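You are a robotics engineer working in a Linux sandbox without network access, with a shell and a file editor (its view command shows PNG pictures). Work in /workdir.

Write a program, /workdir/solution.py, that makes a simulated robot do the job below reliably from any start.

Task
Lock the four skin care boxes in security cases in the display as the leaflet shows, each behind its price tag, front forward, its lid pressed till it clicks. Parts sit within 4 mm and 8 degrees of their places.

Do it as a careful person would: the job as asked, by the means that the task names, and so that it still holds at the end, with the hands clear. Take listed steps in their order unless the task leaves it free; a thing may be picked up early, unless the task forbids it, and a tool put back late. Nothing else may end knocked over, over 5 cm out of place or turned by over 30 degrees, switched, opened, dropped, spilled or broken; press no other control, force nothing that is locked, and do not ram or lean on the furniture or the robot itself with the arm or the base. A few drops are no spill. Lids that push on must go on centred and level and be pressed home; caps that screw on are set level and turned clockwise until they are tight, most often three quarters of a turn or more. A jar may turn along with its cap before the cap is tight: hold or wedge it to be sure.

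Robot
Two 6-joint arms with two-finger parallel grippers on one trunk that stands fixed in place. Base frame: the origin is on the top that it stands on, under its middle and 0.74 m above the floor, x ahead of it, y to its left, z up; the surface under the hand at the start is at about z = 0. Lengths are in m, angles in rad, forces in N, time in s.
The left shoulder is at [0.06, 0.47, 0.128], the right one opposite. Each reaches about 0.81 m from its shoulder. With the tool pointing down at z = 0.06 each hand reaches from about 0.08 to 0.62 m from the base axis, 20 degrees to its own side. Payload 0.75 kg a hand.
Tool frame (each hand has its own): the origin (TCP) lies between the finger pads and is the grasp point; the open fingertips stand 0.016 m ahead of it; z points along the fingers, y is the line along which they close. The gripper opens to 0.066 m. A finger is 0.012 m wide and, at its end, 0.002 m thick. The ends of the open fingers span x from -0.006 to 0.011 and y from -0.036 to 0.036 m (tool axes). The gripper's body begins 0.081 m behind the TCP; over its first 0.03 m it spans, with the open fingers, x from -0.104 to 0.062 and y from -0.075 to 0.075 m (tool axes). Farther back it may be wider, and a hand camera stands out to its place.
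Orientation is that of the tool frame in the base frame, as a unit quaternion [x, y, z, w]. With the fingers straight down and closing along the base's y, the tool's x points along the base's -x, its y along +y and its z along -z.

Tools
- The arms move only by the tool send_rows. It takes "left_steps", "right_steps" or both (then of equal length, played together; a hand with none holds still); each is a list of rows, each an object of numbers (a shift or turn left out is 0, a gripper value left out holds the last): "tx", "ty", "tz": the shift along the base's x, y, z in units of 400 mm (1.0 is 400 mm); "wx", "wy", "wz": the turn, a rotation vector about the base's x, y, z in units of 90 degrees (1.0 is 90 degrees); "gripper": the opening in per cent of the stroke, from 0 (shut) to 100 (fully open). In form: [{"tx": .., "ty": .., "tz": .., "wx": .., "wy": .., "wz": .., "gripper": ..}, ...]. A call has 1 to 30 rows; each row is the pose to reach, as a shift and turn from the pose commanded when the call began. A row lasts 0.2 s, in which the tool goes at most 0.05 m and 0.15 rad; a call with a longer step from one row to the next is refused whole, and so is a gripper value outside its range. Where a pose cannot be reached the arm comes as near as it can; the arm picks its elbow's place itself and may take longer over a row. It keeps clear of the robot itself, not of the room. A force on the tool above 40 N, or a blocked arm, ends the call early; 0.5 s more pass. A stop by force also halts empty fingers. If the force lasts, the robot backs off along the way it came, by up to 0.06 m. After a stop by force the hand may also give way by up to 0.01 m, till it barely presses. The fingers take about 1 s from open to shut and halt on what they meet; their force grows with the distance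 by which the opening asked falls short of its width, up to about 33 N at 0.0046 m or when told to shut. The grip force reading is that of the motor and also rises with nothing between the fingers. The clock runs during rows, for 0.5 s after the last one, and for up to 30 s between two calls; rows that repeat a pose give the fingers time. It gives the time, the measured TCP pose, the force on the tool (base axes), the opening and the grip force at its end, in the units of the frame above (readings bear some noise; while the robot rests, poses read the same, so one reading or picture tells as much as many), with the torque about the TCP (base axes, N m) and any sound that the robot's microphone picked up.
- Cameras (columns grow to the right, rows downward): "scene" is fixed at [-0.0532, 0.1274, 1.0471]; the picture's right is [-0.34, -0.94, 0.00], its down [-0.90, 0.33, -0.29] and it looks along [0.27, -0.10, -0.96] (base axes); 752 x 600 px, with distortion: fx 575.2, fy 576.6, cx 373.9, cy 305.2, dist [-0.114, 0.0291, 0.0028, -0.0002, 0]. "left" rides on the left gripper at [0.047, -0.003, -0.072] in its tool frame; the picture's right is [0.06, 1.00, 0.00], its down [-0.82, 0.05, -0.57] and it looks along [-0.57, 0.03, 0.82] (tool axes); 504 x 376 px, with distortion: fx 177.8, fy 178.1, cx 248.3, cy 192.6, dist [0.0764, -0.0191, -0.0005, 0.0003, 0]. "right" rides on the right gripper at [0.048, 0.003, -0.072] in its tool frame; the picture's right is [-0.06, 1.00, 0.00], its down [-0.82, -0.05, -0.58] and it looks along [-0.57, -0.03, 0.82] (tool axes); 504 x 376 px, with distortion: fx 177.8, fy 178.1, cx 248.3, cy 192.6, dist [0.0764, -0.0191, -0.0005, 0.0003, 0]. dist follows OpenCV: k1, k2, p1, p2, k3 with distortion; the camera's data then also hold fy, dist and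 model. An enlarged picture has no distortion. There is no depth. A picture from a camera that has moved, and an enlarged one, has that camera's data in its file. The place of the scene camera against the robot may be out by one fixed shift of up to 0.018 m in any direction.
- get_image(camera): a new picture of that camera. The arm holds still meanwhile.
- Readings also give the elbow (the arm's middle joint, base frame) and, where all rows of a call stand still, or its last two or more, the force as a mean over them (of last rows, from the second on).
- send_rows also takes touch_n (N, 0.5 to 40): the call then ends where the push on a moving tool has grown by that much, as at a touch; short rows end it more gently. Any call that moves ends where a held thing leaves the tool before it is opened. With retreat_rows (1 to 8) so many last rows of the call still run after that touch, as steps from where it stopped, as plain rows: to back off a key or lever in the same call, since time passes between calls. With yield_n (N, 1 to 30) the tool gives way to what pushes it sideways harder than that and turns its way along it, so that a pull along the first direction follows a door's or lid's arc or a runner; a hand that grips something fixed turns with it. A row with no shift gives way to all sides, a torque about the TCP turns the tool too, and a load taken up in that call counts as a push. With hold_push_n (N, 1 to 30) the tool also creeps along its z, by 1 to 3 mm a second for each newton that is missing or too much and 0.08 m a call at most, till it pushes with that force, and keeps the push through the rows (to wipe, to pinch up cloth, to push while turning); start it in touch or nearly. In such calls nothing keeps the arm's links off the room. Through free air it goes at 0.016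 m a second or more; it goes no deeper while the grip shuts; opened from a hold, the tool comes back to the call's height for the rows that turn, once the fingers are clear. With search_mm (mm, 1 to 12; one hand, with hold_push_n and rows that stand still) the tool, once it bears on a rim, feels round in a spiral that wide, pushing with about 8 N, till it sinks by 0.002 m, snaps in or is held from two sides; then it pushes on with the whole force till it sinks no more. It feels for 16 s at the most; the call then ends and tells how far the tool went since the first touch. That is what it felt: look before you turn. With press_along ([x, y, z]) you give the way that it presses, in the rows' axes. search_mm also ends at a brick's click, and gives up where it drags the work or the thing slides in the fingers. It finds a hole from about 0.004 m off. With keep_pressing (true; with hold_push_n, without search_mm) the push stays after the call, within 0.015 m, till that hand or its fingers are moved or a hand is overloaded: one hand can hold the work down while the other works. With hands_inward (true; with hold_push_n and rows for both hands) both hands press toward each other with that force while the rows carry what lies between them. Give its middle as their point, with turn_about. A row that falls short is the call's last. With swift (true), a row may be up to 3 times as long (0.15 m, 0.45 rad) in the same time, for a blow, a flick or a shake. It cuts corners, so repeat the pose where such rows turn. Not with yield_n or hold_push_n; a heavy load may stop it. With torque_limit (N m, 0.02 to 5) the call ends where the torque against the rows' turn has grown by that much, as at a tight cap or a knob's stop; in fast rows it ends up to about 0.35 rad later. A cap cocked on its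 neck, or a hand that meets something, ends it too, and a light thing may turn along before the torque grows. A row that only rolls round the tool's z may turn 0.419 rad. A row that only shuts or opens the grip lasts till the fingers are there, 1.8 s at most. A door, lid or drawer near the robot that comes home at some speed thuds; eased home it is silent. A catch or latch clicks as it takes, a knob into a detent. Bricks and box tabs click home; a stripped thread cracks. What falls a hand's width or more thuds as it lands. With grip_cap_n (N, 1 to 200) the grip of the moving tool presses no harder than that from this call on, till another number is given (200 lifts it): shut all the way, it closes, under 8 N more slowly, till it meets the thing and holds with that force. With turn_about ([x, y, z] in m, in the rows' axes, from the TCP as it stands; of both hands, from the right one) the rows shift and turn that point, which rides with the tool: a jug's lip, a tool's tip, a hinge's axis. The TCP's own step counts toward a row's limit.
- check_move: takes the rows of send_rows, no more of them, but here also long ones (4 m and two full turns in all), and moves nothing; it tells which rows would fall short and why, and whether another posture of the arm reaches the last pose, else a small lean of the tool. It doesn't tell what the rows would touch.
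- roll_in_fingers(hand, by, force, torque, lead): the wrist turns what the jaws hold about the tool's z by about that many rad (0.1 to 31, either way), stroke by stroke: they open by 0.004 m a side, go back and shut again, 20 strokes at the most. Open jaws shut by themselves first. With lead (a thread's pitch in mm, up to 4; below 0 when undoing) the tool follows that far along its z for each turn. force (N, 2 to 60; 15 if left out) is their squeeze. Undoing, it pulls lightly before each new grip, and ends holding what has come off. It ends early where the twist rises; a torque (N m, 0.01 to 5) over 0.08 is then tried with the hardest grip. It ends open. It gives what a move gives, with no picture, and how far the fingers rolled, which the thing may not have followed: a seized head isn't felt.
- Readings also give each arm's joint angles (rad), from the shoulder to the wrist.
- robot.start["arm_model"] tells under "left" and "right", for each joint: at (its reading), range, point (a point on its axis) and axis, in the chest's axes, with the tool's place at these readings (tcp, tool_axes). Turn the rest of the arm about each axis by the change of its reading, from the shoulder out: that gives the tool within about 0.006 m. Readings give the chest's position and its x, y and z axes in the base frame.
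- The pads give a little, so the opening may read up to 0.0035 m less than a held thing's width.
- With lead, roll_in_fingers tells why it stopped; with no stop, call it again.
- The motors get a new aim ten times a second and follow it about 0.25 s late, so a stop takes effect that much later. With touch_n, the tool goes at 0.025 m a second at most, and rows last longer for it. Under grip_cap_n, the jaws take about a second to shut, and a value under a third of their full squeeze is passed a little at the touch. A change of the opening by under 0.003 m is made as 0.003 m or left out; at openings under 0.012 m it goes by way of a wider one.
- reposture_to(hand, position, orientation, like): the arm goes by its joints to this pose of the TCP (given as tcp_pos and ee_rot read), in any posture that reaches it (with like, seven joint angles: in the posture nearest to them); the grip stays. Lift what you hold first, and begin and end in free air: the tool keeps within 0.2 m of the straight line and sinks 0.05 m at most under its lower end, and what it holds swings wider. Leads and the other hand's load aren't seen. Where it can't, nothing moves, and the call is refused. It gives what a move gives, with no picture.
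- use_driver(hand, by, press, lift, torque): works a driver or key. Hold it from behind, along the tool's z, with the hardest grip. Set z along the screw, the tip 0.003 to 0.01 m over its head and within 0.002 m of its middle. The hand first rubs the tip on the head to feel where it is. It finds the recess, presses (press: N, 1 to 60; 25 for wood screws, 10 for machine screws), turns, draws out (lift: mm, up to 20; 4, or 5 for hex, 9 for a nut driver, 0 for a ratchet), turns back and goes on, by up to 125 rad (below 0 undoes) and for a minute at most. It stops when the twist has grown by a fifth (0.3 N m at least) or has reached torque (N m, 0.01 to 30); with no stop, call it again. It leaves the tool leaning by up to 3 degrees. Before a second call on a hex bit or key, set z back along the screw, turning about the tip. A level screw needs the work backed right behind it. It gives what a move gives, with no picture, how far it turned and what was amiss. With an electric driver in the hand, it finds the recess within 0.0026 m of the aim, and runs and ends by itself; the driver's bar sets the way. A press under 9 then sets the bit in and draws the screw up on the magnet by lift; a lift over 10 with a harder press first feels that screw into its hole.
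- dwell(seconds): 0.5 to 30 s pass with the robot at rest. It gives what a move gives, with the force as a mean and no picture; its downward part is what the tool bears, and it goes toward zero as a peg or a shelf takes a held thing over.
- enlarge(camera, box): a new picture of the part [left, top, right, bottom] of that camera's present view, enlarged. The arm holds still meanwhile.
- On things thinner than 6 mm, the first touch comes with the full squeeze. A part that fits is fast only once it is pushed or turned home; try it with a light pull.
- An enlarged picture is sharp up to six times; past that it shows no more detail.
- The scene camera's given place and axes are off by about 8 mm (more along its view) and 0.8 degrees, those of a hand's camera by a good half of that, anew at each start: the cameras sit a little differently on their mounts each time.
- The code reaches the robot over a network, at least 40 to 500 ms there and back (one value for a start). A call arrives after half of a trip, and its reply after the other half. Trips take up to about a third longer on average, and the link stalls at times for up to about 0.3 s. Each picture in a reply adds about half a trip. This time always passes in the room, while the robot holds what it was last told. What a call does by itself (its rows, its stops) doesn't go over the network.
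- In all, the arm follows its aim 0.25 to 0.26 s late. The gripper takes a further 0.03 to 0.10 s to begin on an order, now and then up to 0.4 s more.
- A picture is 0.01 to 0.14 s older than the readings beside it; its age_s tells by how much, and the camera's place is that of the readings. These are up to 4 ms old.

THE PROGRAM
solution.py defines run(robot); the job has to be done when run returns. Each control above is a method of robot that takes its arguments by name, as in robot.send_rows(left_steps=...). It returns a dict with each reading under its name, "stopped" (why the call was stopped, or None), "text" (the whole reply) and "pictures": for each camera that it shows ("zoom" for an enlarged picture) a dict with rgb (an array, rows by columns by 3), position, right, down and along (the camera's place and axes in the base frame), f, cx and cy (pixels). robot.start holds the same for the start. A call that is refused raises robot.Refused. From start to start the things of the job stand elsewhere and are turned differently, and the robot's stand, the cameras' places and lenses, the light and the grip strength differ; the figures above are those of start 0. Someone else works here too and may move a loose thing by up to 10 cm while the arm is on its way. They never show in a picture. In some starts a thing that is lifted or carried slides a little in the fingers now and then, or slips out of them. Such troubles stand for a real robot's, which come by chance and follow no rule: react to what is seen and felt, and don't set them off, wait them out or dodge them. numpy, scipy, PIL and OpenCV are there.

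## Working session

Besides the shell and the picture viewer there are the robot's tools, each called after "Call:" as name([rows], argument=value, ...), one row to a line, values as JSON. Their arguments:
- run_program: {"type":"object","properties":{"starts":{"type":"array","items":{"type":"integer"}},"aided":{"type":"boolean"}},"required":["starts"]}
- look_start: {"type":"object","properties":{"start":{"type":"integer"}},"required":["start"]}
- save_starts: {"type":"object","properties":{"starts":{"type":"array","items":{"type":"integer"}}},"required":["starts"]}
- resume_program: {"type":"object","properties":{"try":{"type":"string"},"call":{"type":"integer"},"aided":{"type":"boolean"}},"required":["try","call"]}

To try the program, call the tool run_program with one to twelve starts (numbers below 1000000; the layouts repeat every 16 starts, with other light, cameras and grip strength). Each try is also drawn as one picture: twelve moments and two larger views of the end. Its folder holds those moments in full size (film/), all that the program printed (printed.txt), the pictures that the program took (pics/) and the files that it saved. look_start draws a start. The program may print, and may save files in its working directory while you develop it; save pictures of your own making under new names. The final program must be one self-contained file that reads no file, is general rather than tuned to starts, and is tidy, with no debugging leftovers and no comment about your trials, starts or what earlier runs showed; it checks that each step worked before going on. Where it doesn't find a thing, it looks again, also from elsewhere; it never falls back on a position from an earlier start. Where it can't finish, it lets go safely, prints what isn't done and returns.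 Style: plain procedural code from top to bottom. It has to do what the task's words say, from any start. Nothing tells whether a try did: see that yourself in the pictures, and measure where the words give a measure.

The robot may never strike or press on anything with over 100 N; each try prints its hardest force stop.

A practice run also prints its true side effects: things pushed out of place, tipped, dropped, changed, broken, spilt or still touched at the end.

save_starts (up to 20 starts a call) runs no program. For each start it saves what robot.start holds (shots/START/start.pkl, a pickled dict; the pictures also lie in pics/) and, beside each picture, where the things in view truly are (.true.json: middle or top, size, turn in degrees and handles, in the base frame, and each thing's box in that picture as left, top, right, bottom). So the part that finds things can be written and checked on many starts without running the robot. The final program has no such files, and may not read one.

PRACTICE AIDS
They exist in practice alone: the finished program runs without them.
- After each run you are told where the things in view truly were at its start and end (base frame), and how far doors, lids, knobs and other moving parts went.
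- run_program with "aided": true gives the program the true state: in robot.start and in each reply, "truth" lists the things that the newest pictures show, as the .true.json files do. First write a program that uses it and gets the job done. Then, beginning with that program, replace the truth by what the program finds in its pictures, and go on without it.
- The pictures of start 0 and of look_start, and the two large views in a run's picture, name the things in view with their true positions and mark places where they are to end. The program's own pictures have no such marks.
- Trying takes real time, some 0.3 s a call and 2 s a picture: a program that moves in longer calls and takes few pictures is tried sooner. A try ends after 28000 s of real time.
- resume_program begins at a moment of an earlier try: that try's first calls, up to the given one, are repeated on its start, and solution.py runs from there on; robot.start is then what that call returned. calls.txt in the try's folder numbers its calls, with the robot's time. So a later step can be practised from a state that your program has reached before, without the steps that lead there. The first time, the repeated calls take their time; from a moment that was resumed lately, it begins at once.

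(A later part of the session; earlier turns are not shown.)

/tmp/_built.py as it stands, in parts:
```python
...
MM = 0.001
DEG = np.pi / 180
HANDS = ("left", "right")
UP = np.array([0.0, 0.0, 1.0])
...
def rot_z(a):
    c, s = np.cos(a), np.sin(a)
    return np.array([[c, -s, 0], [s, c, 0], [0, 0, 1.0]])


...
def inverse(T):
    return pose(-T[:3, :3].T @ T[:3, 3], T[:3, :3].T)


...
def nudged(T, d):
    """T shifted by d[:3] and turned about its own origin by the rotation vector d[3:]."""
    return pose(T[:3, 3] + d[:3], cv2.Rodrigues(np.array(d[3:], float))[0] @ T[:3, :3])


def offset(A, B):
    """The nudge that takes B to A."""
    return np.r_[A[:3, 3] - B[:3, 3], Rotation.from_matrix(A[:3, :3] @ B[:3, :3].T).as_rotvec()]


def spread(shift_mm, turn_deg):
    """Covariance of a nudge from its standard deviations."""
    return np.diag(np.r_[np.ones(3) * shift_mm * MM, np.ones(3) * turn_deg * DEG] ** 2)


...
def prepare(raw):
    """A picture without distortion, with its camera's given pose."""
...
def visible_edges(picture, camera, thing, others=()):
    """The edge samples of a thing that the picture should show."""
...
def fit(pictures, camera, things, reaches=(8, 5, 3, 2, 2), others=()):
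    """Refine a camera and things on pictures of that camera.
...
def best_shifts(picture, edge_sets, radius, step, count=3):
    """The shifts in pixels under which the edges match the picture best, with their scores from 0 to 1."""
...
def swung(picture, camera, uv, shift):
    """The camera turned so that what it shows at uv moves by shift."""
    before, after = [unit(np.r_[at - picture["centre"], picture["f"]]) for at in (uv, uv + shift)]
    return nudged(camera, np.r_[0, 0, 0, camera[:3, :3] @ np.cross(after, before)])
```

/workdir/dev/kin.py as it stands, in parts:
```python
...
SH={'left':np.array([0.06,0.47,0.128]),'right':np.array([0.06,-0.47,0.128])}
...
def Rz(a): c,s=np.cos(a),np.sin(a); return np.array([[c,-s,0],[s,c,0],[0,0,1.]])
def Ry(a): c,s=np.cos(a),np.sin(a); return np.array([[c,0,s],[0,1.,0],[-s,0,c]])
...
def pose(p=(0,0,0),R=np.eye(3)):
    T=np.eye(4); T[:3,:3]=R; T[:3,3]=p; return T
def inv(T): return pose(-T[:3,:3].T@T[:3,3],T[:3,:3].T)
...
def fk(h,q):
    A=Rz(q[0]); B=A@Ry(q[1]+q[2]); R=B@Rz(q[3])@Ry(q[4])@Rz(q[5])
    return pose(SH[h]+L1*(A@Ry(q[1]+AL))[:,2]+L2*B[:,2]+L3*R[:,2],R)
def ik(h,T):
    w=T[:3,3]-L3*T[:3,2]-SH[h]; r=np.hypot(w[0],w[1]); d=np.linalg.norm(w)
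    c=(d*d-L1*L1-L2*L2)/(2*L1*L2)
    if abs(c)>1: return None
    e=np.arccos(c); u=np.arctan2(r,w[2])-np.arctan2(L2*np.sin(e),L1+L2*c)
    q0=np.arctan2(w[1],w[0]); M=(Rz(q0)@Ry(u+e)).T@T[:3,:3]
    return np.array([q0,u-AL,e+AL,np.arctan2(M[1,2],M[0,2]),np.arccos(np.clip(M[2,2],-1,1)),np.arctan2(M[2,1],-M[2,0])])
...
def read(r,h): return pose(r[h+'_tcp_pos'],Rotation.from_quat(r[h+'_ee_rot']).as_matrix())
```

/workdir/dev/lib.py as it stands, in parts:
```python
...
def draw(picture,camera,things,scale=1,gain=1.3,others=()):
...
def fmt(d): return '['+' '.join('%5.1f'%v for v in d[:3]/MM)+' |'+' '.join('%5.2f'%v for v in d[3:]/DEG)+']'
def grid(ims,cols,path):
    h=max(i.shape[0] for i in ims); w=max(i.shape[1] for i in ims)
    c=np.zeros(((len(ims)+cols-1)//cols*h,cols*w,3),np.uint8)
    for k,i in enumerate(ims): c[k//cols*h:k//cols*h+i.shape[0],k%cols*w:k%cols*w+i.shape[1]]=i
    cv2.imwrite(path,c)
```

View /workdir/view/a.png

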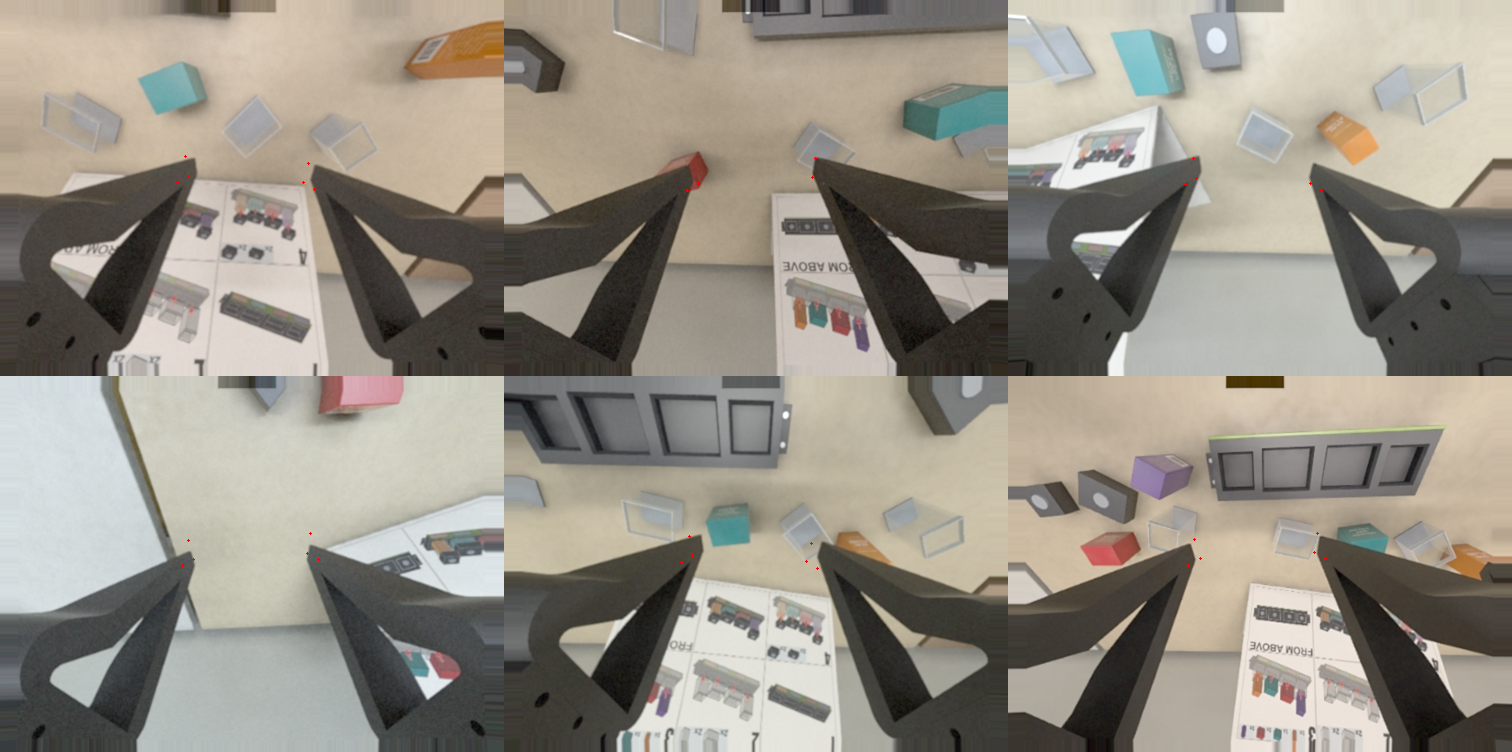

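```bash
cd /workdir/dev; cat > h1.py <<'E'
from lib import *
import kin
data=pickle.load(open('/tmp/g2.pkl','rb'))
res={}
for di,run in enumerate(('005_start0','005_start10')):
    L=pickle.load(open(f'/workdir/runs/{run}/log.pkl','rb'))
    th=[dict(t,cov=spread(np.array([.2,.2,.01]),np.array([.01,.01,.2]))) for t in data[di][2]]
    th[-1]['pose']=pose([0.215,0.01,0.013],rot_z(-np.pi/2)); th[-1]['cov']=spread(0.01,0.01)
    ims=[]
    for e in L['log']:
        if e['kind']!='pic' or e['cam']=='scene': continue
        h=e['cam']; p=prepare(e['p'])
        for poly in([(205,148),(0,190),(0,376),(150,376),(205,180)],[(300,148),(504,190),(504,376),(350,376),(300,185)]): cv2.fillPoly(p['free'],[np.array(poly)],0)
        p['free'][:20]=0
        G=p['given']; t=time.time(); best=[]
        for roll in (-4,0,4):
            G2=nudged(G,np.r_[0,0,0,0,0,roll*DEG])
            E=[visible_edges(p,G2,x,th) for x in th]; mid=np.concatenate([x['uv'] for x in E]).mean(0)
            for s,sc in best_shifts(p,E,30,2,1):
                c,t2=fit([p],dict(pose=swung(p,G2,mid,s),prior=G,cov=spread(15,4)),th,(8,5,3,2,2))
                best.append((sum(x['support']*x['seen'] for x in t2)/sum(x['seen'] for x in t2),c,t2))
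        sup,c,t2=max(best,key=lambda b:b[0])
        Tr=kin.read(e['r'],h); M=inverse(Tr)@G; Tt=c['pose']@inverse(M)
        print(run[4:],h,'%6s'%e['tag'],'sup %.2f'%sup,'cam',fmt(offset(c['pose'],G)),'tcp',fmt(offset(Tt,Tr)),'sd',fmt(np.sqrt(np.diag(c['cov']))),kin.ik(h,Tr).round(2))
        res.setdefault((run,h),[]).append((Tr,c['pose'],c['cov'],M,e['tag'],sup,e['cmd'][h]))
        if not e['tag']: ims.append(draw(p,c['pose'],t2))
    grid(ims[:9],3,f'/workdir/view/a{di}.png')
pickle.dump(res,open('/tmp/h1.pkl','wb'))
E
python3 h1.py | cut -c1-200 | sed 's/cam .*tcp/tcp/'
```

```text
start0 left        sup 0.82 tcp [ -2.3  10.0   3.1 | 1.01  3.93  2.19] sd [  0.2   0.1   0.1 | 0.03  0.06  0.03] [-1.13  0.17  1.68  0.    1.3   0.44]
start0 left   j0 1 sup 0.81 tcp [ -2.4  10.0   2.9 | 1.01  3.87  2.22] sd [  0.2   0.1   0.1 | 0.03  0.05  0.03] [-1.12  0.17  1.69 -0.    1.29  0.45]
start0 left  j0 -1 sup 0.82 tcp [ -2.5   9.9   3.0 | 1.05  3.89  2.21] sd [  0.2   0.1   0.1 | 0.03  0.06  0.03] [-1.13  0.18  1.69 -0.    1.29  0.44]
start0 left   j1 1 sup 0.81 tcp [ -2.9   9.9   3.6 | 1.04  3.86  2.32] sd [  0.2   0.1   0.1 | 0.03  0.06  0.03] [-1.13  0.21  1.69  0.    1.29  0.44]
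start0 left  j1 -1 sup 0.83 tcp [ -2.4   9.9   3.0 | 1.02  3.92  2.20] sd [  0.2   0.1   0.1 | 0.03  0.06  0.03] [-1.13  0.17  1.69 -0.    1.29  0.44]
start0 left   j2 1 sup 0.82 tcp [ -2.5   9.9   3.3 | 1.01  3.84  2.24] sd [  0.2   0.1   0.1 | 0.03  0.05  0.03] [-1.13  0.18  1.7   0.    1.29  0.44]
start0 left  j2 -1 sup 0.68 tcp [ -0.7   9.7   4.2 | 1.49  4.68  2.16] sd [  0.3   0.1   0.2 | 0.04  0.09  0.03] [-1.13  0.18  1.68  0.    1.29  0.44]
start0 left   j3 1 sup 0.82 tcp [ -2.5  10.4   3.1 | 1.01  3.89  2.21] sd [  0.2   0.1   0.1 | 0.03  0.05  0.03] [-1.13  0.18  1.69  0.01  1.29  0.45]
start0 left  j3 -1 sup 0.82 tcp [ -2.4  10.0   3.1 | 1.03  3.92  2.22] sd [  0.2   0.1   0.1 | 0.03  0.05  0.03] [-1.13  0.18  1.69 -0.01  1.29  0.44]
start0 left   j4 1 sup 0.82 tcp [ -2.7  10.0   3.0 | 0.98  3.88  2.22] sd [  0.2   0.1   0.1 | 0.02  0.05  0.02] [-1.13  0.18  1.68  0.    1.3   0.45]
start0 left  j4 -1 sup 0.82 tcp [ -2.4  10.0   3.0 | 1.05  3.89  2.20] sd [  0.2   0.1   0.1 | 0.03  0.06  0.03] [-1.13  0.18  1.68 -0.    1.29  0.45]
start0 left   j5 1 sup 0.81 tcp [ -2.4  10.0   3.1 | 1.06  3.91  2.23] sd [  0.2   0.1   0.1 | 0.03  0.06  0.03] [-1.13  0.18  1.69  0.    1.28  0.44]
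start0 left  j5 -1 sup 0.80 tcp [ -2.3   9.9   3.3 | 1.16  4.04  2.20] sd [  0.3   0.1   0.1 | 0.03  0.06  0.03] [-1.13  0.18  1.69 -0.    1.29  0.44]
start0 left        sup 0.85 tcp [ -1.0   8.0  -1.8 | 0.70  4.50  2.34] sd [  0.4   0.2   0.2 | 0.05  0.10  0.03] [-1.14 -0.02  1.85  0.23  1.01 -0.6 ]
start0 left        sup 0.85 tcp [  0.2   2.5   2.8 |-0.22  3.37  2.33] sd [  0.3   0.2   0.2 | 0.06  0.08  0.03] [-1.01  0.13  1.78  0.    1.23 -1.63]
start0 left        sup 0.91 tcp [ -1.7   5.8   3.4 | 0.59  4.18  1.43] sd [  0.4   0.3   0.2 | 0.06  0.10  0.03] [-1.15  0.31  1.3   0.    1.55 -0.52]
start0 left        sup 0.51 tcp [ -4.9   6.1  -0.1 | 7.97  0.30  0.37] sd [  0.4   0.4   0.3 | 0.09  0.14  0.08] [-1.21  0.22  1.69  0.    1.27  1.08]
start0 left        sup 0.85 tcp [  3.3   3.8   0.8 | 0.89  2.91  2.27] sd [  0.2   0.2   0.2 | 0.06  0.06  0.04] [-1.24  0.33  1.46  0.26  1.67 -2.43]
start0 left        sup 0.87 tcp [ -0.9   7.3  -2.4 | 0.35  3.72  2.61] sd [  0.3   0.2   0.2 | 0.05  0.10  0.03] [-1.21  0.07  1.77  0.39  1.21 -1.28]
start0 left        sup 0.82 tcp [ -2.7  10.3   3.1 | 1.22  3.90  2.11] sd [  0.2   0.1   0.2 | 0.03  0.05  0.03] [-1.22  0.05  1.77  0.01  1.34  0.34]
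start0 left        sup 0.76 tcp [ -1.1   6.5   1.9 | 1.05  4.84  1.51] sd [  0.5   0.2   0.4 | 0.06  0.12  0.04] [-1.03 -0.22  2.   -0.15  1.02  0.39]
start0 right        sup 0.84 tcp [  6.5  -6.9  -1.6 |-2.60  0.12  2.03] sd [  0.3   0.1   0.2 | 0.03  0.07  0.03] [ 1.17  0.29  1.51  0.    1.35 -0.4 ]
start0 right   j0 1 sup 0.83 tcp [  6.1  -6.9  -1.5 |-2.61  0.02  2.13] sd [  0.2   0.1   0.2 | 0.03  0.06  0.02] [ 1.17  0.29  1.52  0.    1.34 -0.4 ]
start0 right  j0 -1 sup 0.82 tcp [  6.2  -6.8  -1.8 |-2.61  0.07  2.13] sd [  0.2   0.1   0.2 | 0.03  0.06  0.02] [ 1.16  0.29  1.52  0.    1.34 -0.4 ]
start0 right   j1 1 sup 0.81 tcp [  6.2  -7.0  -1.3 |-2.61  0.14  2.15] sd [  0.2   0.1   0.1 | 0.03  0.06  0.02] [ 1.17  0.33  1.52  0.    1.34 -0.4 ]
start0 right  j1 -1 sup 0.83 tcp [  6.3  -6.8  -1.3 |-2.60  0.02  2.12] sd [  0.2   0.1   0.2 | 0.03  0.06  0.02] [ 1.17  0.29  1.52 -0.    1.34 -0.4 ]
start0 right   j2 1 sup 0.82 tcp [  5.9  -6.9  -1.6 |-2.61  0.07  2.12] sd [  0.2   0.1   0.2 | 0.03  0.07  0.02] [ 1.17  0.3   1.53 -0.    1.34 -0.4 ]
start0 right  j2 -1 sup 0.82 tcp [  6.3  -6.8  -1.3 |-2.61  0.02  2.13] sd [  0.2   0.1   0.2 | 0.03  0.06  0.02] [ 1.17  0.3   1.51 -0.    1.34 -0.4 ]
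start0 right   j3 1 sup 0.82 tcp [  6.0  -6.8  -1.4 |-2.61  0.07  2.14] sd [  0.2   0.1   0.2 | 0.03  0.06  0.02] [ 1.17  0.3   1.52  0.01  1.34 -0.4 ]
start0 right  j3 -1 sup 0.82 tcp [  6.4  -6.9  -1.6 |-2.63  0.03  2.11] sd [  0.2   0.1   0.2 | 0.03  0.07  0.02] [ 1.17  0.3   1.52 -0.01  1.34 -0.4 ]
start0 right   j4 1 sup 0.82 tcp [  6.4  -6.9  -1.3 |-2.62  0.12  2.11] sd [  0.2   0.1   0.2 | 0.03  0.06  0.02] [ 1.17  0.3   1.52 -0.    1.35 -0.4 ]
start0 right  j4 -1 sup 0.81 tcp [  6.5  -6.6  -1.6 |-2.62  0.05  2.15] sd [  0.2   0.1   0.2 | 0.03  0.07  0.02] [ 1.17  0.3   1.52 -0.    1.33 -0.4 ]
start0 right   j5 1 sup 0.83 tcp [  6.2  -7.0  -1.3 |-2.63  0.09  2.13] sd [  0.2   0.1   0.2 | 0.03  0.06  0.02] [ 1.17  0.3   1.52  0.    1.34 -0.4 ]
start0 right  j5 -1 sup 0.82 tcp [  6.1  -6.8  -1.4 |-2.61  0.05  2.14] sd [  0.2   0.1   0.2 | 0.03  0.06  0.02] [ 1.17  0.3   1.52  0.    1.34 -0.41]
start0 right        sup 0.84 tcp [  6.0  -6.3  -1.4 |-3.01 -0.33  1.68] sd [  0.2   0.2   0.1 | 0.04  0.05  0.03] [ 1.15  0.45  1.15  0.    1.56 -1.31]
start0 right        sup 0.83 tcp [  3.1  -6.3  -3.8 |-2.61 -0.36  2.65] sd [  0.2   0.2   0.2 | 0.04  0.06  0.04] [ 1.    0.44  1.19  0.39  1.55 -1.57]
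start0 right        sup 0.83 tcp [  7.6  -4.6   1.6 |-2.11 -1.49  1.27] sd [  0.2   0.2   0.2 | 0.04  0.07  0.03] [ 1.42  0.46  1.22 -0.38  1.57  1.82]
start0 right        sup 0.93 tcp [  7.6  -6.9  -1.3 |-2.93 -0.56  2.16] sd [  0.2   0.2   0.1 | 0.05  0.07  0.04] [ 1.3   0.31  1.51 -0.    1.35 -1.13]
start0 right        sup 0.76 tcp [  3.0  -6.4  -5.4 |-2.50 -0.22  2.92] sd [  0.3   0.2   0.3 | 0.06  0.08  0.04] [ 1.07  0.23  1.55  0.33  1.18 -1.04]
start0 right        sup 0.88 tcp [  6.2  -4.4   2.3 |-2.25 -1.38  1.09] sd [  0.2   0.2   0.2 | 0.05  0.05  0.03] [ 1.38  0.64  0.87 -0.31  1.89  2.22]
start0 right        sup 0.78 tcp [  5.4  -5.8  -4.3 |-2.44 -0.58  2.29] sd [  0.5   0.2   0.3 | 0.06  0.15  0.04] [ 1.17 -0.12  2.02 -0.04  0.88  0.09]
start0 right        sup 0.92 tcp [  4.8  -5.6  -1.6 |-2.25 -0.65  2.02] sd [  0.3   0.2   0.1 | 0.04  0.08  0.03] [ 1.03  0.17  1.6  -0.    1.38  1.25]
start10 left        sup 0.88 tcp [  2.8  -0.6  -0.3 | 1.27 -1.34 -1.29] sd [  0.2   0.1   0.2 | 0.03  0.07  0.02] [-1.13  0.17  1.67  0.    1.3   0.44]
start10 left   j0 1 sup 0.85 tcp [  2.6  -0.6  -0.4 | 1.29 -1.41 -1.29] sd [  0.2   0.1   0.2 | 0.03  0.07  0.02] [-1.12  0.17  1.69  0.    1.28  0.44]
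start10 left  j0 -1 sup 0.86 tcp [  2.5  -0.7  -0.3 | 1.27 -1.36 -1.32] sd [  0.2   0.1   0.2 | 0.03  0.07  0.02] [-1.14  0.17  1.69  0.    1.29  0.44]
start10 left   j1 1 sup 0.86 tcp [  2.9  -0.8  -0.4 | 1.26 -1.34 -1.36] sd [  0.2   0.1   0.2 | 0.03  0.06  0.02] [-1.13  0.21  1.69  0.    1.29  0.44]
start10 left  j1 -1 sup 0.86 tcp [  2.8  -0.6  -0.2 | 1.28 -1.37 -1.31] sd [  0.2   0.1   0.2 | 0.03  0.07  0.02] [-1.13  0.17  1.69  0.    1.29  0.44]
start10 left   j2 1 sup 0.84 tcp [  2.8  -0.8  -0.1 | 1.31 -1.32 -1.34] sd [  0.2   0.1   0.2 | 0.03  0.06  0.02] [-1.13  0.17  1.7   0.    1.29  0.44]
start10 left  j2 -1 sup 0.87 tcp [  2.6  -0.6  -0.2 | 1.29 -1.37 -1.31] sd [  0.2   0.1   0.2 | 0.03  0.07  0.02] [-1.13  0.18  1.69  0.    1.28  0.44]
start10 left   j3 1 sup 0.86 tcp [  2.8  -0.6  -0.3 | 1.29 -1.35 -1.31] sd [  0.2   0.1   0.2 | 0.03  0.07  0.02] [-1.13  0.18  1.69  0.    1.28  0.44]
start10 left  j3 -1 sup 0.85 tcp [  2.9  -0.3  -0.2 | 1.26 -1.35 -1.31] sd [  0.2   0.1   0.2 | 0.03  0.07  0.02] [-1.13  0.18  1.69 -0.    1.29  0.44]
start10 left   j4 1 sup 0.85 tcp [  2.8  -0.4  -0.2 | 1.31 -1.34 -1.30] sd [  0.2   0.1   0.2 | 0.03  0.07  0.02] [-1.13  0.18  1.69 -0.    1.3   0.44]
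start10 left  j4 -1 sup 0.86 tcp [  2.8  -0.9  -0.3 | 1.28 -1.38 -1.31] sd [  0.2   0.1   0.2 | 0.03  0.06  0.02] [-1.13  0.18  1.69  0.    1.28  0.44]
start10 left   j5 1 sup 0.86 tcp [  2.9  -0.5  -0.2 | 1.30 -1.31 -1.33] sd [  0.2   0.1   0.2 | 0.03  0.07  0.02] [-1.13  0.18  1.69  0.    1.28  0.44]
start10 left  j5 -1 sup 0.86 tcp [  2.7  -0.6  -0.3 | 1.27 -1.36 -1.31] sd [  0.2   0.1   0.2 | 0.03  0.07  0.02] [-1.13  0.18  1.69  0.    1.29  0.44]
start10 left        sup 0.92 tcp [  3.0  -0.0   1.8 | 1.19 -1.00 -1.20] sd [  0.5   0.2   0.3 | 0.06  0.14  0.03] [-1.15 -0.02  1.85  0.23  1.01 -0.61]
start10 left        sup 0.95 tcp [  2.3   3.9   0.1 | 0.71 -0.76 -1.43] sd [  0.3   0.3   0.2 | 0.11  0.10  0.05] [-1.01  0.13  1.78  0.01  1.24 -1.64]
start10 left        sup 0.93 tcp [  4.0   0.6  -0.0 | 1.23 -0.88 -0.84] sd [  0.5   0.3   0.2 | 0.07  0.12  0.03] [-1.15  0.3   1.32  0.    1.53 -0.52]
start10 left        sup 0.88 tcp [  0.3  -1.0  -0.1 | 1.02 -2.11 -1.48] sd [  0.5   0.3   0.2 | 0.08  0.17  0.04] [-1.21  0.22  1.69 -0.    1.27  1.08]
start10 left        sup 0.89 tcp [  2.2   2.6   1.9 | 0.32 -0.82 -1.05] sd [  0.4   0.2   0.4 | 0.07  0.11  0.05] [-1.24  0.33  1.46  0.26  1.67 -2.43]
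start10 left        sup 0.80 tcp [  3.5   0.7   2.8 | 0.92 -0.54 -1.18] sd [  0.4   0.3   0.3 | 0.05  0.13  0.03] [-1.21  0.07  1.77  0.39  1.2  -1.28]
start10 left        sup 0.85 tcp [  3.1  -1.0  -0.3 | 1.20 -1.60 -1.17] sd [  0.2   0.1   0.2 | 0.03  0.05  0.03] [-1.22  0.05  1.78  0.    1.34  0.34]
start10 left        sup 0.85 tcp [  2.8   0.2  -0.0 | 1.48 -1.32 -1.12] sd [  0.5   0.2   0.3 | 0.04  0.12  0.03] [-1.04 -0.22  2.   -0.14  1.02  0.38]
start10 right        sup 0.78 tcp [ -1.3   8.4   3.1 | 2.50 -1.31 -2.97] sd [  0.3   0.1   0.2 | 0.03  0.08  0.03] [ 1.17  0.29  1.51  0.    1.35 -0.4 ]
start10 right   j0 1 sup 0.79 tcp [ -1.3   8.3   2.5 | 2.58 -1.37 -2.96] sd [  0.3   0.1   0.2 | 0.03  0.08  0.03] [ 1.18  0.29  1.52 -0.    1.34 -0.4 ]
start10 right  j0 -1 sup 0.80 tcp [ -1.1   8.5   2.8 | 2.51 -1.36 -2.98] sd [  0.3   0.1   0.2 | 0.03  0.08  0.03] [ 1.17  0.29  1.52  0.    1.34 -0.4 ]
start10 right   j1 1 sup 0.81 tcp [ -1.0   8.6   2.1 | 2.41 -1.45 -2.95] sd [  0.3   0.1   0.2 | 0.03  0.08  0.03] [ 1.17  0.33  1.52 -0.    1.34 -0.4 ]
start10 right  j1 -1 sup 0.81 tcp [ -1.2   8.4   2.8 | 2.51 -1.32 -2.97] sd [  0.3   0.1   0.2 | 0.03  0.08  0.03] [ 1.17  0.29  1.52 -0.    1.34 -0.4 ]
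start10 right   j2 1 sup 0.84 tcp [ -1.5   8.6   1.7 | 2.53 -1.59 -2.97] sd [  0.3   0.1   0.2 | 0.03  0.07  0.03] [ 1.17  0.29  1.53 -0.    1.34 -0.4 ]
start10 right  j2 -1 sup 0.79 tcp [ -1.0   8.6   2.7 | 2.52 -1.28 -2.97] sd [  0.3   0.1   0.2 | 0.03  0.08  0.03] [ 1.17  0.29  1.52  0.    1.33 -0.4 ]
start10 right   j3 1 sup 0.81 tcp [ -1.4   8.4   2.8 | 2.52 -1.31 -2.99] sd [  0.3   0.1   0.2 | 0.03  0.08  0.03] [ 1.17  0.29  1.52  0.    1.34 -0.4 ]
start10 right  j3 -1 sup 0.81 tcp [ -1.2   8.1   2.6 | 2.48 -1.37 -2.99] sd [  0.3   0.1   0.2 | 0.03  0.08  0.03] [ 1.17  0.3   1.52 -0.    1.34 -0.4 ]
start10 right   j4 1 sup 0.87 tcp [ -1.2   8.2   1.6 | 2.53 -1.59 -2.96] sd [  0.3   0.1   0.2 | 0.03  0.07  0.03] [ 1.17  0.3   1.52  0.    1.35 -0.4 ]
start10 right  j4 -1 sup 0.80 tcp [ -1.4   8.3   2.7 | 2.51 -1.36 -2.97] sd [  0.3   0.1   0.2 | 0.03  0.08  0.03] [ 1.17  0.3   1.52 -0.    1.34 -0.4 ]
start10 right   j5 1 sup 0.80 tcp [ -1.4   8.5   2.7 | 2.50 -1.36 -2.97] sd [  0.3   0.1   0.2 | 0.03  0.08  0.03] [ 1.17  0.3   1.52 -0.    1.34 -0.4 ]
start10 right  j5 -1 sup 0.83 tcp [ -1.3   8.4   2.6 | 2.49 -1.39 -2.95] sd [  0.3   0.1   0.2 | 0.03  0.08  0.03] [ 1.17  0.3   1.52 -0.    1.34 -0.41]
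start10 right        sup 0.70 tcp [ -3.8   9.3   3.5 | 2.91 -2.17 -2.98] sd [  0.6   0.4   0.3 | 0.07  0.17  0.05] [ 1.15  0.45  1.15 -0.    1.56 -1.31]
start10 right        sup 0.70 tcp [ -1.3   8.6   1.2 | 1.12 -1.34 -4.03] sd [  0.5   0.4   0.4 | 0.10  0.16  0.04] [ 1.    0.44  1.2   0.39  1.55 -1.57]
start10 right        sup 0.78 tcp [ -6.4   7.2   2.9 | 3.67 -0.65 -1.95] sd [  0.3   0.3   0.2 | 0.06  0.10  0.04] [ 1.42  0.47  1.22 -0.38  1.56  1.82]
start10 right        sup 0.93 tcp [ -4.4  10.8   1.7 | 2.70 -1.81 -2.99] sd [  0.6   0.3   0.2 | 0.10  0.20  0.06] [ 1.31  0.32  1.51 -0.    1.36 -1.13]
start10 right        sup 0.71 tcp [ -1.1   7.3   3.9 | 1.74 -1.22 -3.45] sd [  1.6   0.2   0.6 | 0.08  0.49  0.05] [ 1.07  0.23  1.55  0.34  1.17 -1.04]
start10 right        sup 0.77 tcp [ -6.9   7.1   1.3 | 3.36 -1.65 -2.25] sd [  0.4   0.3   0.3 | 0.08  0.09  0.05] [ 1.38  0.65  0.87 -0.31  1.9   2.22]
start10 right        sup 0.82 tcp [  0.1   6.9   6.6 | 2.64  0.71 -2.63] sd [  0.5   0.2   0.3 | 0.06  0.15  0.06] [ 1.17 -0.12  2.02 -0.04  0.87  0.09]
start10 right        sup 0.94 tcp [ -1.9   5.1   1.5 | 2.04 -1.12 -2.99] sd [  0.5   0.3   0.2 | 0.08  0.14  0.03] [ 1.03  0.18  1.6  -0.    1.38  1.25]
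```

View /workdir/view/a0.png

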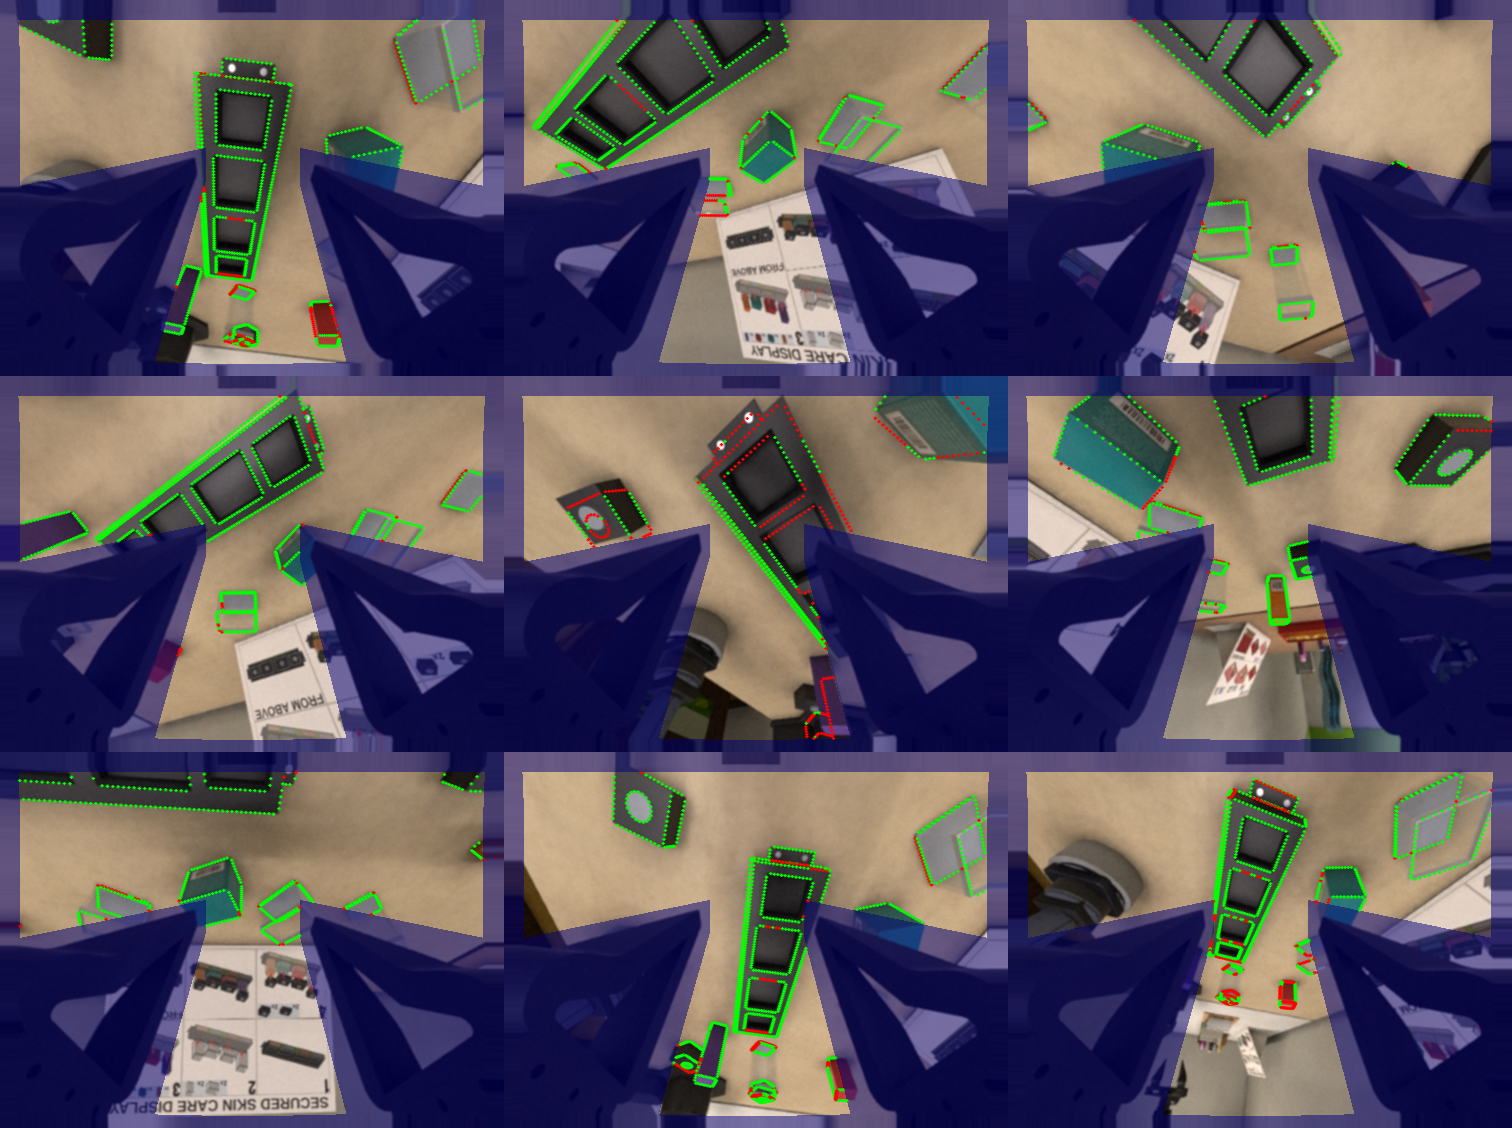

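```bash
cd /workdir/dev; cat > h2.py <<'E'
from lib import *
import kin
from scipy.optimize import least_squares
res=pickle.load(open('/tmp/h1.pkl','rb'))
def model(h,Tr,M,x):
    q=kin.ik(h,Tr); T=kin.fk(h,q)
    # levers of gravity about the pitch axes
    A=kin.Rz(q[0]); e=kin.SH[h]+kin.L1*(A@kin.Ry(q[1]+kin.AL))[:,2]; w=T[:3,3]-kin.L3*T[:3,2]; c=w+0.1*T[:3,2]
    r=A[:,0]; B=A@kin.Ry(q[1]+q[2]); 
    tq=np.array([0,(0.5*(e+c)-kin.SH[h])@r/0.3,(c-e)@r/0.3,np.cross(c-w,-UP)@B[:,2]/0.1,np.cross(c-w,-UP)@(B@kin.Rz(q[3]))[:,1]/0.1,0])
    U=kin.fk(h,q+x[:6]+x[12:18]*tq)
    U=pose(x[18:21],ex(x[21:24]))@U
    return U@M@pose(x[6:9],ex(x[9:12]))
ex=kin.ex
for name,sd in dict(joint=[3*DEG]*6+[6*MM]*3+[.7*DEG]*3+[1e-9]*12, jflex=[3*DEG]*6+[6*MM]*3+[.7*DEG]*3+[1*DEG]*6+[1e-9]*6, jbase=[3*DEG]*6+[6*MM]*3+[.7*DEG]*3+[1e-9]*6+[5*MM]*3+[1*DEG]*3,all=[3*DEG]*6+[6*MM]*3+[.7*DEG]*3+[1*DEG]*6+[5*MM]*3+[1*DEG]*3).items():
  sd=np.array(sd)
  for (run,h),D in res.items():
    D=[d for d in D if not d[4] and d[5]>0.6]
    M=D[0][3]
    def f(z):
        r=[z]
        for Tr,C,cov,_,tag,sup,cmd in D:
            r.append(np.linalg.cholesky(np.linalg.inv(cov*2+spread(0.3,0.08))).T@offset(C,model(h,Tr,M,z*sd)))
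        return np.concatenate(r)
    s=least_squares(f,np.zeros(24),loss='soft_l1'); x=s.x*sd
    E=np.array([offset(d[1]@inverse(M),model(h,d[0],M,x)@inverse(M)) for d in D])
    print(name,run[4:],h,'cost %.0f'%s.cost,'rms',fmt(E.std(0)),'dq',(x[:6]/DEG).round(1),'M',fmt(x[6:12]),'flex',(x[12:18]/DEG).round(1),'base',fmt(x[18:]))
for (run,h),D in res.items(): print(np.array([d[3][:3,3] for d in D]).std(0)*1000)
for run in ('005_start0','005_start10'):
    L=pickle.load(open(f'/workdir/runs/{run}/log.pkl','rb')); prev={}
    rows={'left':[],'right':[]}
    for e in L['log']:
        if e['kind']=='move':
            h=e['h']; q=kin.ik(h,kin.read(e['r'],h)); qc=kin.ik(h,e['cmd'])
            if h in prev: rows[h].append((q,q-prev[h],qc-q))
            prev[h]=q
    for h in HANDS:
        q,dq,b=[np.array(a) for a in zip(*rows[h])]
        print(run,h)
        for j in range(6):
            up=dq[:,j]>0.008; dn=dq[:,j]<-0.008
            print('  j',j,'up',(b[up,j]*1000).round(0).astype(int),'dn',(b[dn,j]*1000).round(0).astype(int))
E
python3 h2.py
```

```text
joint start0 left cost 45 rms [  1.0   0.9   0.6 | 0.23  0.33  0.20] dq [ 2.2  0.2 -0.5 -2.8  2.5  0.6] M [ -3.8   0.0  -3.3 | 0.36 -0.62 -0.26] flex [-0.  0.  0. -0.  0. -0.] base [  0.0  -0.0   0.0 | 0.00  0.00 -0.00]
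joint start0 right cost 49 rms [  0.6   0.7   1.0 | 0.19  0.16  0.11] dq [-0.3  0.5 -0.7 -1.8  2.1 -1.8] M [ -0.6   0.4   0.1 |-0.07  0.69  0.27] flex [ 0.  0.  0. -0.  0. -0.] base [  0.0   0.0   0.0 |-0.00  0.00  0.00]
joint start10 left cost 12 rms [  0.4   0.2   0.4 | 0.07  0.17  0.09] dq [-0.5  0.3 -0.2  1.6  0.1  0.4] M [  0.1   2.3  -0.5 | 0.50  0.10  0.10] flex [-0. -0. -0. -0. -0. -0.] base [ -0.0  -0.0   0.0 |-0.00 -0.00  0.00]
joint start10 right cost 43 rms [  1.0   1.0   0.9 | 0.13  0.41  0.19] dq [ 1.  -0.9  0.7 -0.2 -2.7  3.9] M [ -2.1   0.7   0.5 | 0.12 -0.43 -0.07] flex [ 0. -0.  0. -0. -0. -0.] base [ -0.0  -0.0  -0.0 | 0.00 -0.00  0.00]
jflex start0 left cost 42 rms [  0.9   0.8   0.6 | 0.25  0.36  0.17] dq [ 2.2  0.6  0.2 -2.8  2.3  0.6] M [ -3.8   0.7  -4.3 | 0.40 -0.61 -0.25] flex [-0.  -0.4 -0.5 -0.3 -0.4 -0. ] base [  0.0   0.0   0.0 |-0.00 -0.00 -0.00]
jflex start0 right cost 36 rms [  0.5   0.6   0.6 | 0.24  0.13  0.10] dq [-0.3  1.1 -1.2 -1.8  2.  -1.8] M [ -0.7   0.8  -0.8 |-0.00  0.63  0.25] flex [-0.  -0.5  0.6 -0.8 -0.2  0. ] base [ -0.0   0.0  -0.0 | 0.00 -0.00  0.00]
jflex start10 left cost 10 rms [  0.4   0.2   0.4 | 0.05  0.17  0.08] dq [-0.5  0.5  0.   1.6 -0.1  0.4] M [  0.1   2.8  -1.3 | 0.55  0.12  0.11] flex [ 0.  -0.2 -0.1 -0.4 -0.3  0. ] base [ -0.0  -0.0  -0.0 |-0.00 -0.00 -0.00]
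jflex start10 right cost 39 rms [  0.9   1.0   0.7 | 0.15  0.42  0.19] dq [ 1.  -0.9  2.  -0.3 -2.6  3.9] M [ -2.1   0.5   0.8 | 0.05 -0.42 -0.07] flex [-0.  -0.1 -1.3  0.4  0.3  0. ] base [ -0.0  -0.0  -0.0 |-0.00 -0.00  0.00]
jbase start0 left cost 30 rms [  0.6   0.6   0.6 | 0.18  0.19  0.16] dq [ 1.6 -0.1  0.5 -3.   1.6 -0.5] M [ -3.7  -0.4  -2.3 | 0.32 -0.38 -0.24] flex [ 0. -0. -0. -0.  0. -0.] base [  3.2   4.2   4.1 | 0.28  0.17 -0.69]
jbase start0 right cost 23 rms [  0.5   0.1   0.5 | 0.13  0.12  0.10] dq [-0.1 -0.1  0.2 -1.9  2.1 -1. ] M [ -0.4   0.4  -0.0 |-0.10  0.43  0.20] flex [ 0.  0. -0.  0.  0. -0.] base [  1.6   0.9   0.3 | 0.16  0.21  0.65]
jbase start10 left cost 11 rms [  0.4   0.2   0.4 | 0.06  0.17  0.09] dq [-0.4  0.3  0.1  1.6 -0.1  0.3] M [  0.2   2.1  -0.3 | 0.50  0.12  0.10] flex [ 0.  0. -0. -0. -0. -0.] base [  0.1  -0.5   1.9 |-0.08 -0.06 -0.11]
jbase start10 right cost 28 rms [  1.0   0.4   0.6 | 0.10  0.45  0.16] dq [ 1.   0.1 -0.2 -0.6 -2.4  3.2] M [ -2.5   1.8  -0.3 | 0.09 -0.33 -0.03] flex [ 0.  0. -0. -0. -0. -0.] base [ -2.5   1.1   3.4 | 0.52  0.22 -0.72]
all start0 left cost 29 rms [  0.6   0.6   0.5 | 0.16  0.16  0.16] dq [ 1.5  0.2  0.9 -3.   1.5 -0.6] M [ -3.7  -0.8  -1.9 | 0.31 -0.36 -0.23] flex [-0.  -0.3 -0.5  0.   0.4 -0. ] base [  3.3   5.4   4.7 | 0.36  0.21 -0.71]
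all start0 right cost 19 rms [  0.4   0.1   0.5 | 0.08  0.13  0.09] dq [ 0.  -0.6  0.4 -1.9  2.  -1. ] M [ -0.4   1.7  -1.9 | 0.03  0.42  0.20] flex [ 0.  -0.1 -0.2 -0.9 -0.6 -0. ] base [  1.7  -0.7  -5.6 |-0.37  0.49  0.58]
all start10 left cost 10 rms [  0.4   0.1   0.4 | 0.04  0.17  0.08] dq [-0.4  0.2  0.3  1.6 -0.1  0.3] M [  0.1   2.9  -1.4 | 0.55  0.14  0.12] flex [-0.  -0.1 -0.3 -0.4 -0.3 -0. ] base [  0.0  -0.5  -0.5 | 0.03  0.05 -0.07]
all start10 right cost 24 rms [  1.0   0.4   0.5 | 0.09  0.46  0.16] dq [ 1.1  0.9 -0.1 -0.6 -2.5  3.1] M [ -2.5   1.9  -0.9 | 0.07 -0.32 -0.03] flex [ 0.  -0.5 -0.7 -0.6  0.3 -0. ] base [ -2.6  -1.5   2.4 | 0.18  0.45 -1.00]
[0.951 0.643 0.473]
[0.799 0.501 0.484]
[0.669 0.814 0.279]
[0.479 0.639 0.285]
005_start0 left
  j 0 up [13  3  4  6  8  2  6  3 10  7] dn [-6 -6 -4 -2 -4 -7 -2 -2 -3 -2]
  j 1 up [-4  0  1  1 -1 -8 -5] dn [-21 -40 -33 -35 -36 -37 -32 -30 -24 -18]
  j 2 up [3 5 2 0 4 4 2 4 7 4 1] dn [-13 -15 -15 -16 -19 -14  -8 -13 -15]
  j 3 up [ 9  7  5  7  3  1  1 -2] dn [-8 -6 -7 -4 -1 -7 -6]
  j 4 up [ 4  7  2  3  7  5 -5  5 10  6  4] dn [ -3  -7  -8  -9  -9  -6  -7  -4 -11  -9]
  j 5 up [ 4  3  9  2  6  4 10  9  6  5  6 -2] dn [ -3  -6 -10   0   1  -2  -3 -10  -7  -1]
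005_start0 right
  j 0 up [8 2 4 3 4 5 2] dn [-12  -4  -2  -3  -2   0  -3  -1  -6  -2  -4 -11 -12]
  j 1 up [ 1 -4  1 -4 -5 -5 -2 -3] dn [-23 -40 -44 -46 -36 -39 -30 -27 -22]
  j 2 up [ 1  5  4  4  4  4 -4  8 -2 -3  1  4  2  1] dn [-19 -12  -9 -14 -14  -9 -18 -12]
  j 3 up [ 6  7  7  6  8  1 14  4  4] dn [ -8  -2  -1  -7 -10  -4]
  j 4 up [ 3  8  8  0  7  9 -2  2  9  2  7  4] dn [ -7 -11  -4 -11  -4  -7   1  -5 -10]
  j 5 up [ 7 12  4  7 11 -1  5  6] dn [ -4   1  -3  -3 -11  -2  -8  -4  -7  -3  -9 -14  -4]
005_start10 left
  j 0 up [ 4  4  6  7  8  5  4 11 12  5] dn [-6 -5 -4 -1 -1 -1 -2 -4 -3 -1]
  j 1 up [ 3 -3 -2 -2 -2  0 -2] dn [-18 -33 -32 -32 -38 -39 -29 -30 -21 -16]
  j 2 up [ 2  9 -1  0 -4  3 -1  2  2  7 -5  7 -2] dn [-23 -20 -14 -11 -17 -14 -25 -17 -18]
  j 3 up [4 2 3 9 7 3 4 0] dn [ -4  -4  -3  -4  -6  -2 -13]
  j 4 up [-4  4  5  7  2  3 13  9 11  7 -3] dn [  0 -12   0  -7  -7  -9  -7  -5   0  -8 -11]
  j 5 up [-2  5  6  6  4  0  9  5  7  2 12 -5] dn [ 5 -2 -2  1  5 -7 -3 -5  1]
005_start10 right
  j 0 up [6 1 3 2 2 4 2] dn [-15  -9  -7  -3  -7  -5  -3  -5  -6  -5  -5   3  -8]
  j 1 up [-8 -2 -9 -5  0 -7 -6 -4] dn [-18 -38 -37 -42 -42 -39 -31 -22 -12]
  j 2 up [ -7   4  -4  -2  -9  -5   2  -6   4  -1   0  -6 -10] dn [ -4 -18 -18 -15  -4 -21 -22 -12 -10]
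  j 3 up [ 6  4  7  7 12  4 11  4  4] dn [-3 -6 -3 -5 -8 -4]
  j 4 up [-5 -2  3  5 11  4  3  4 -4  9  4] dn [ -8   0 -12 -12  -4  -1  -2  -5  -3  -1]
  j 5 up [4 5 3 5 9 5 7 5] dn [-7 -2 -3 -3 -9 -7 -2 -3 -9 -8  1  1]
```

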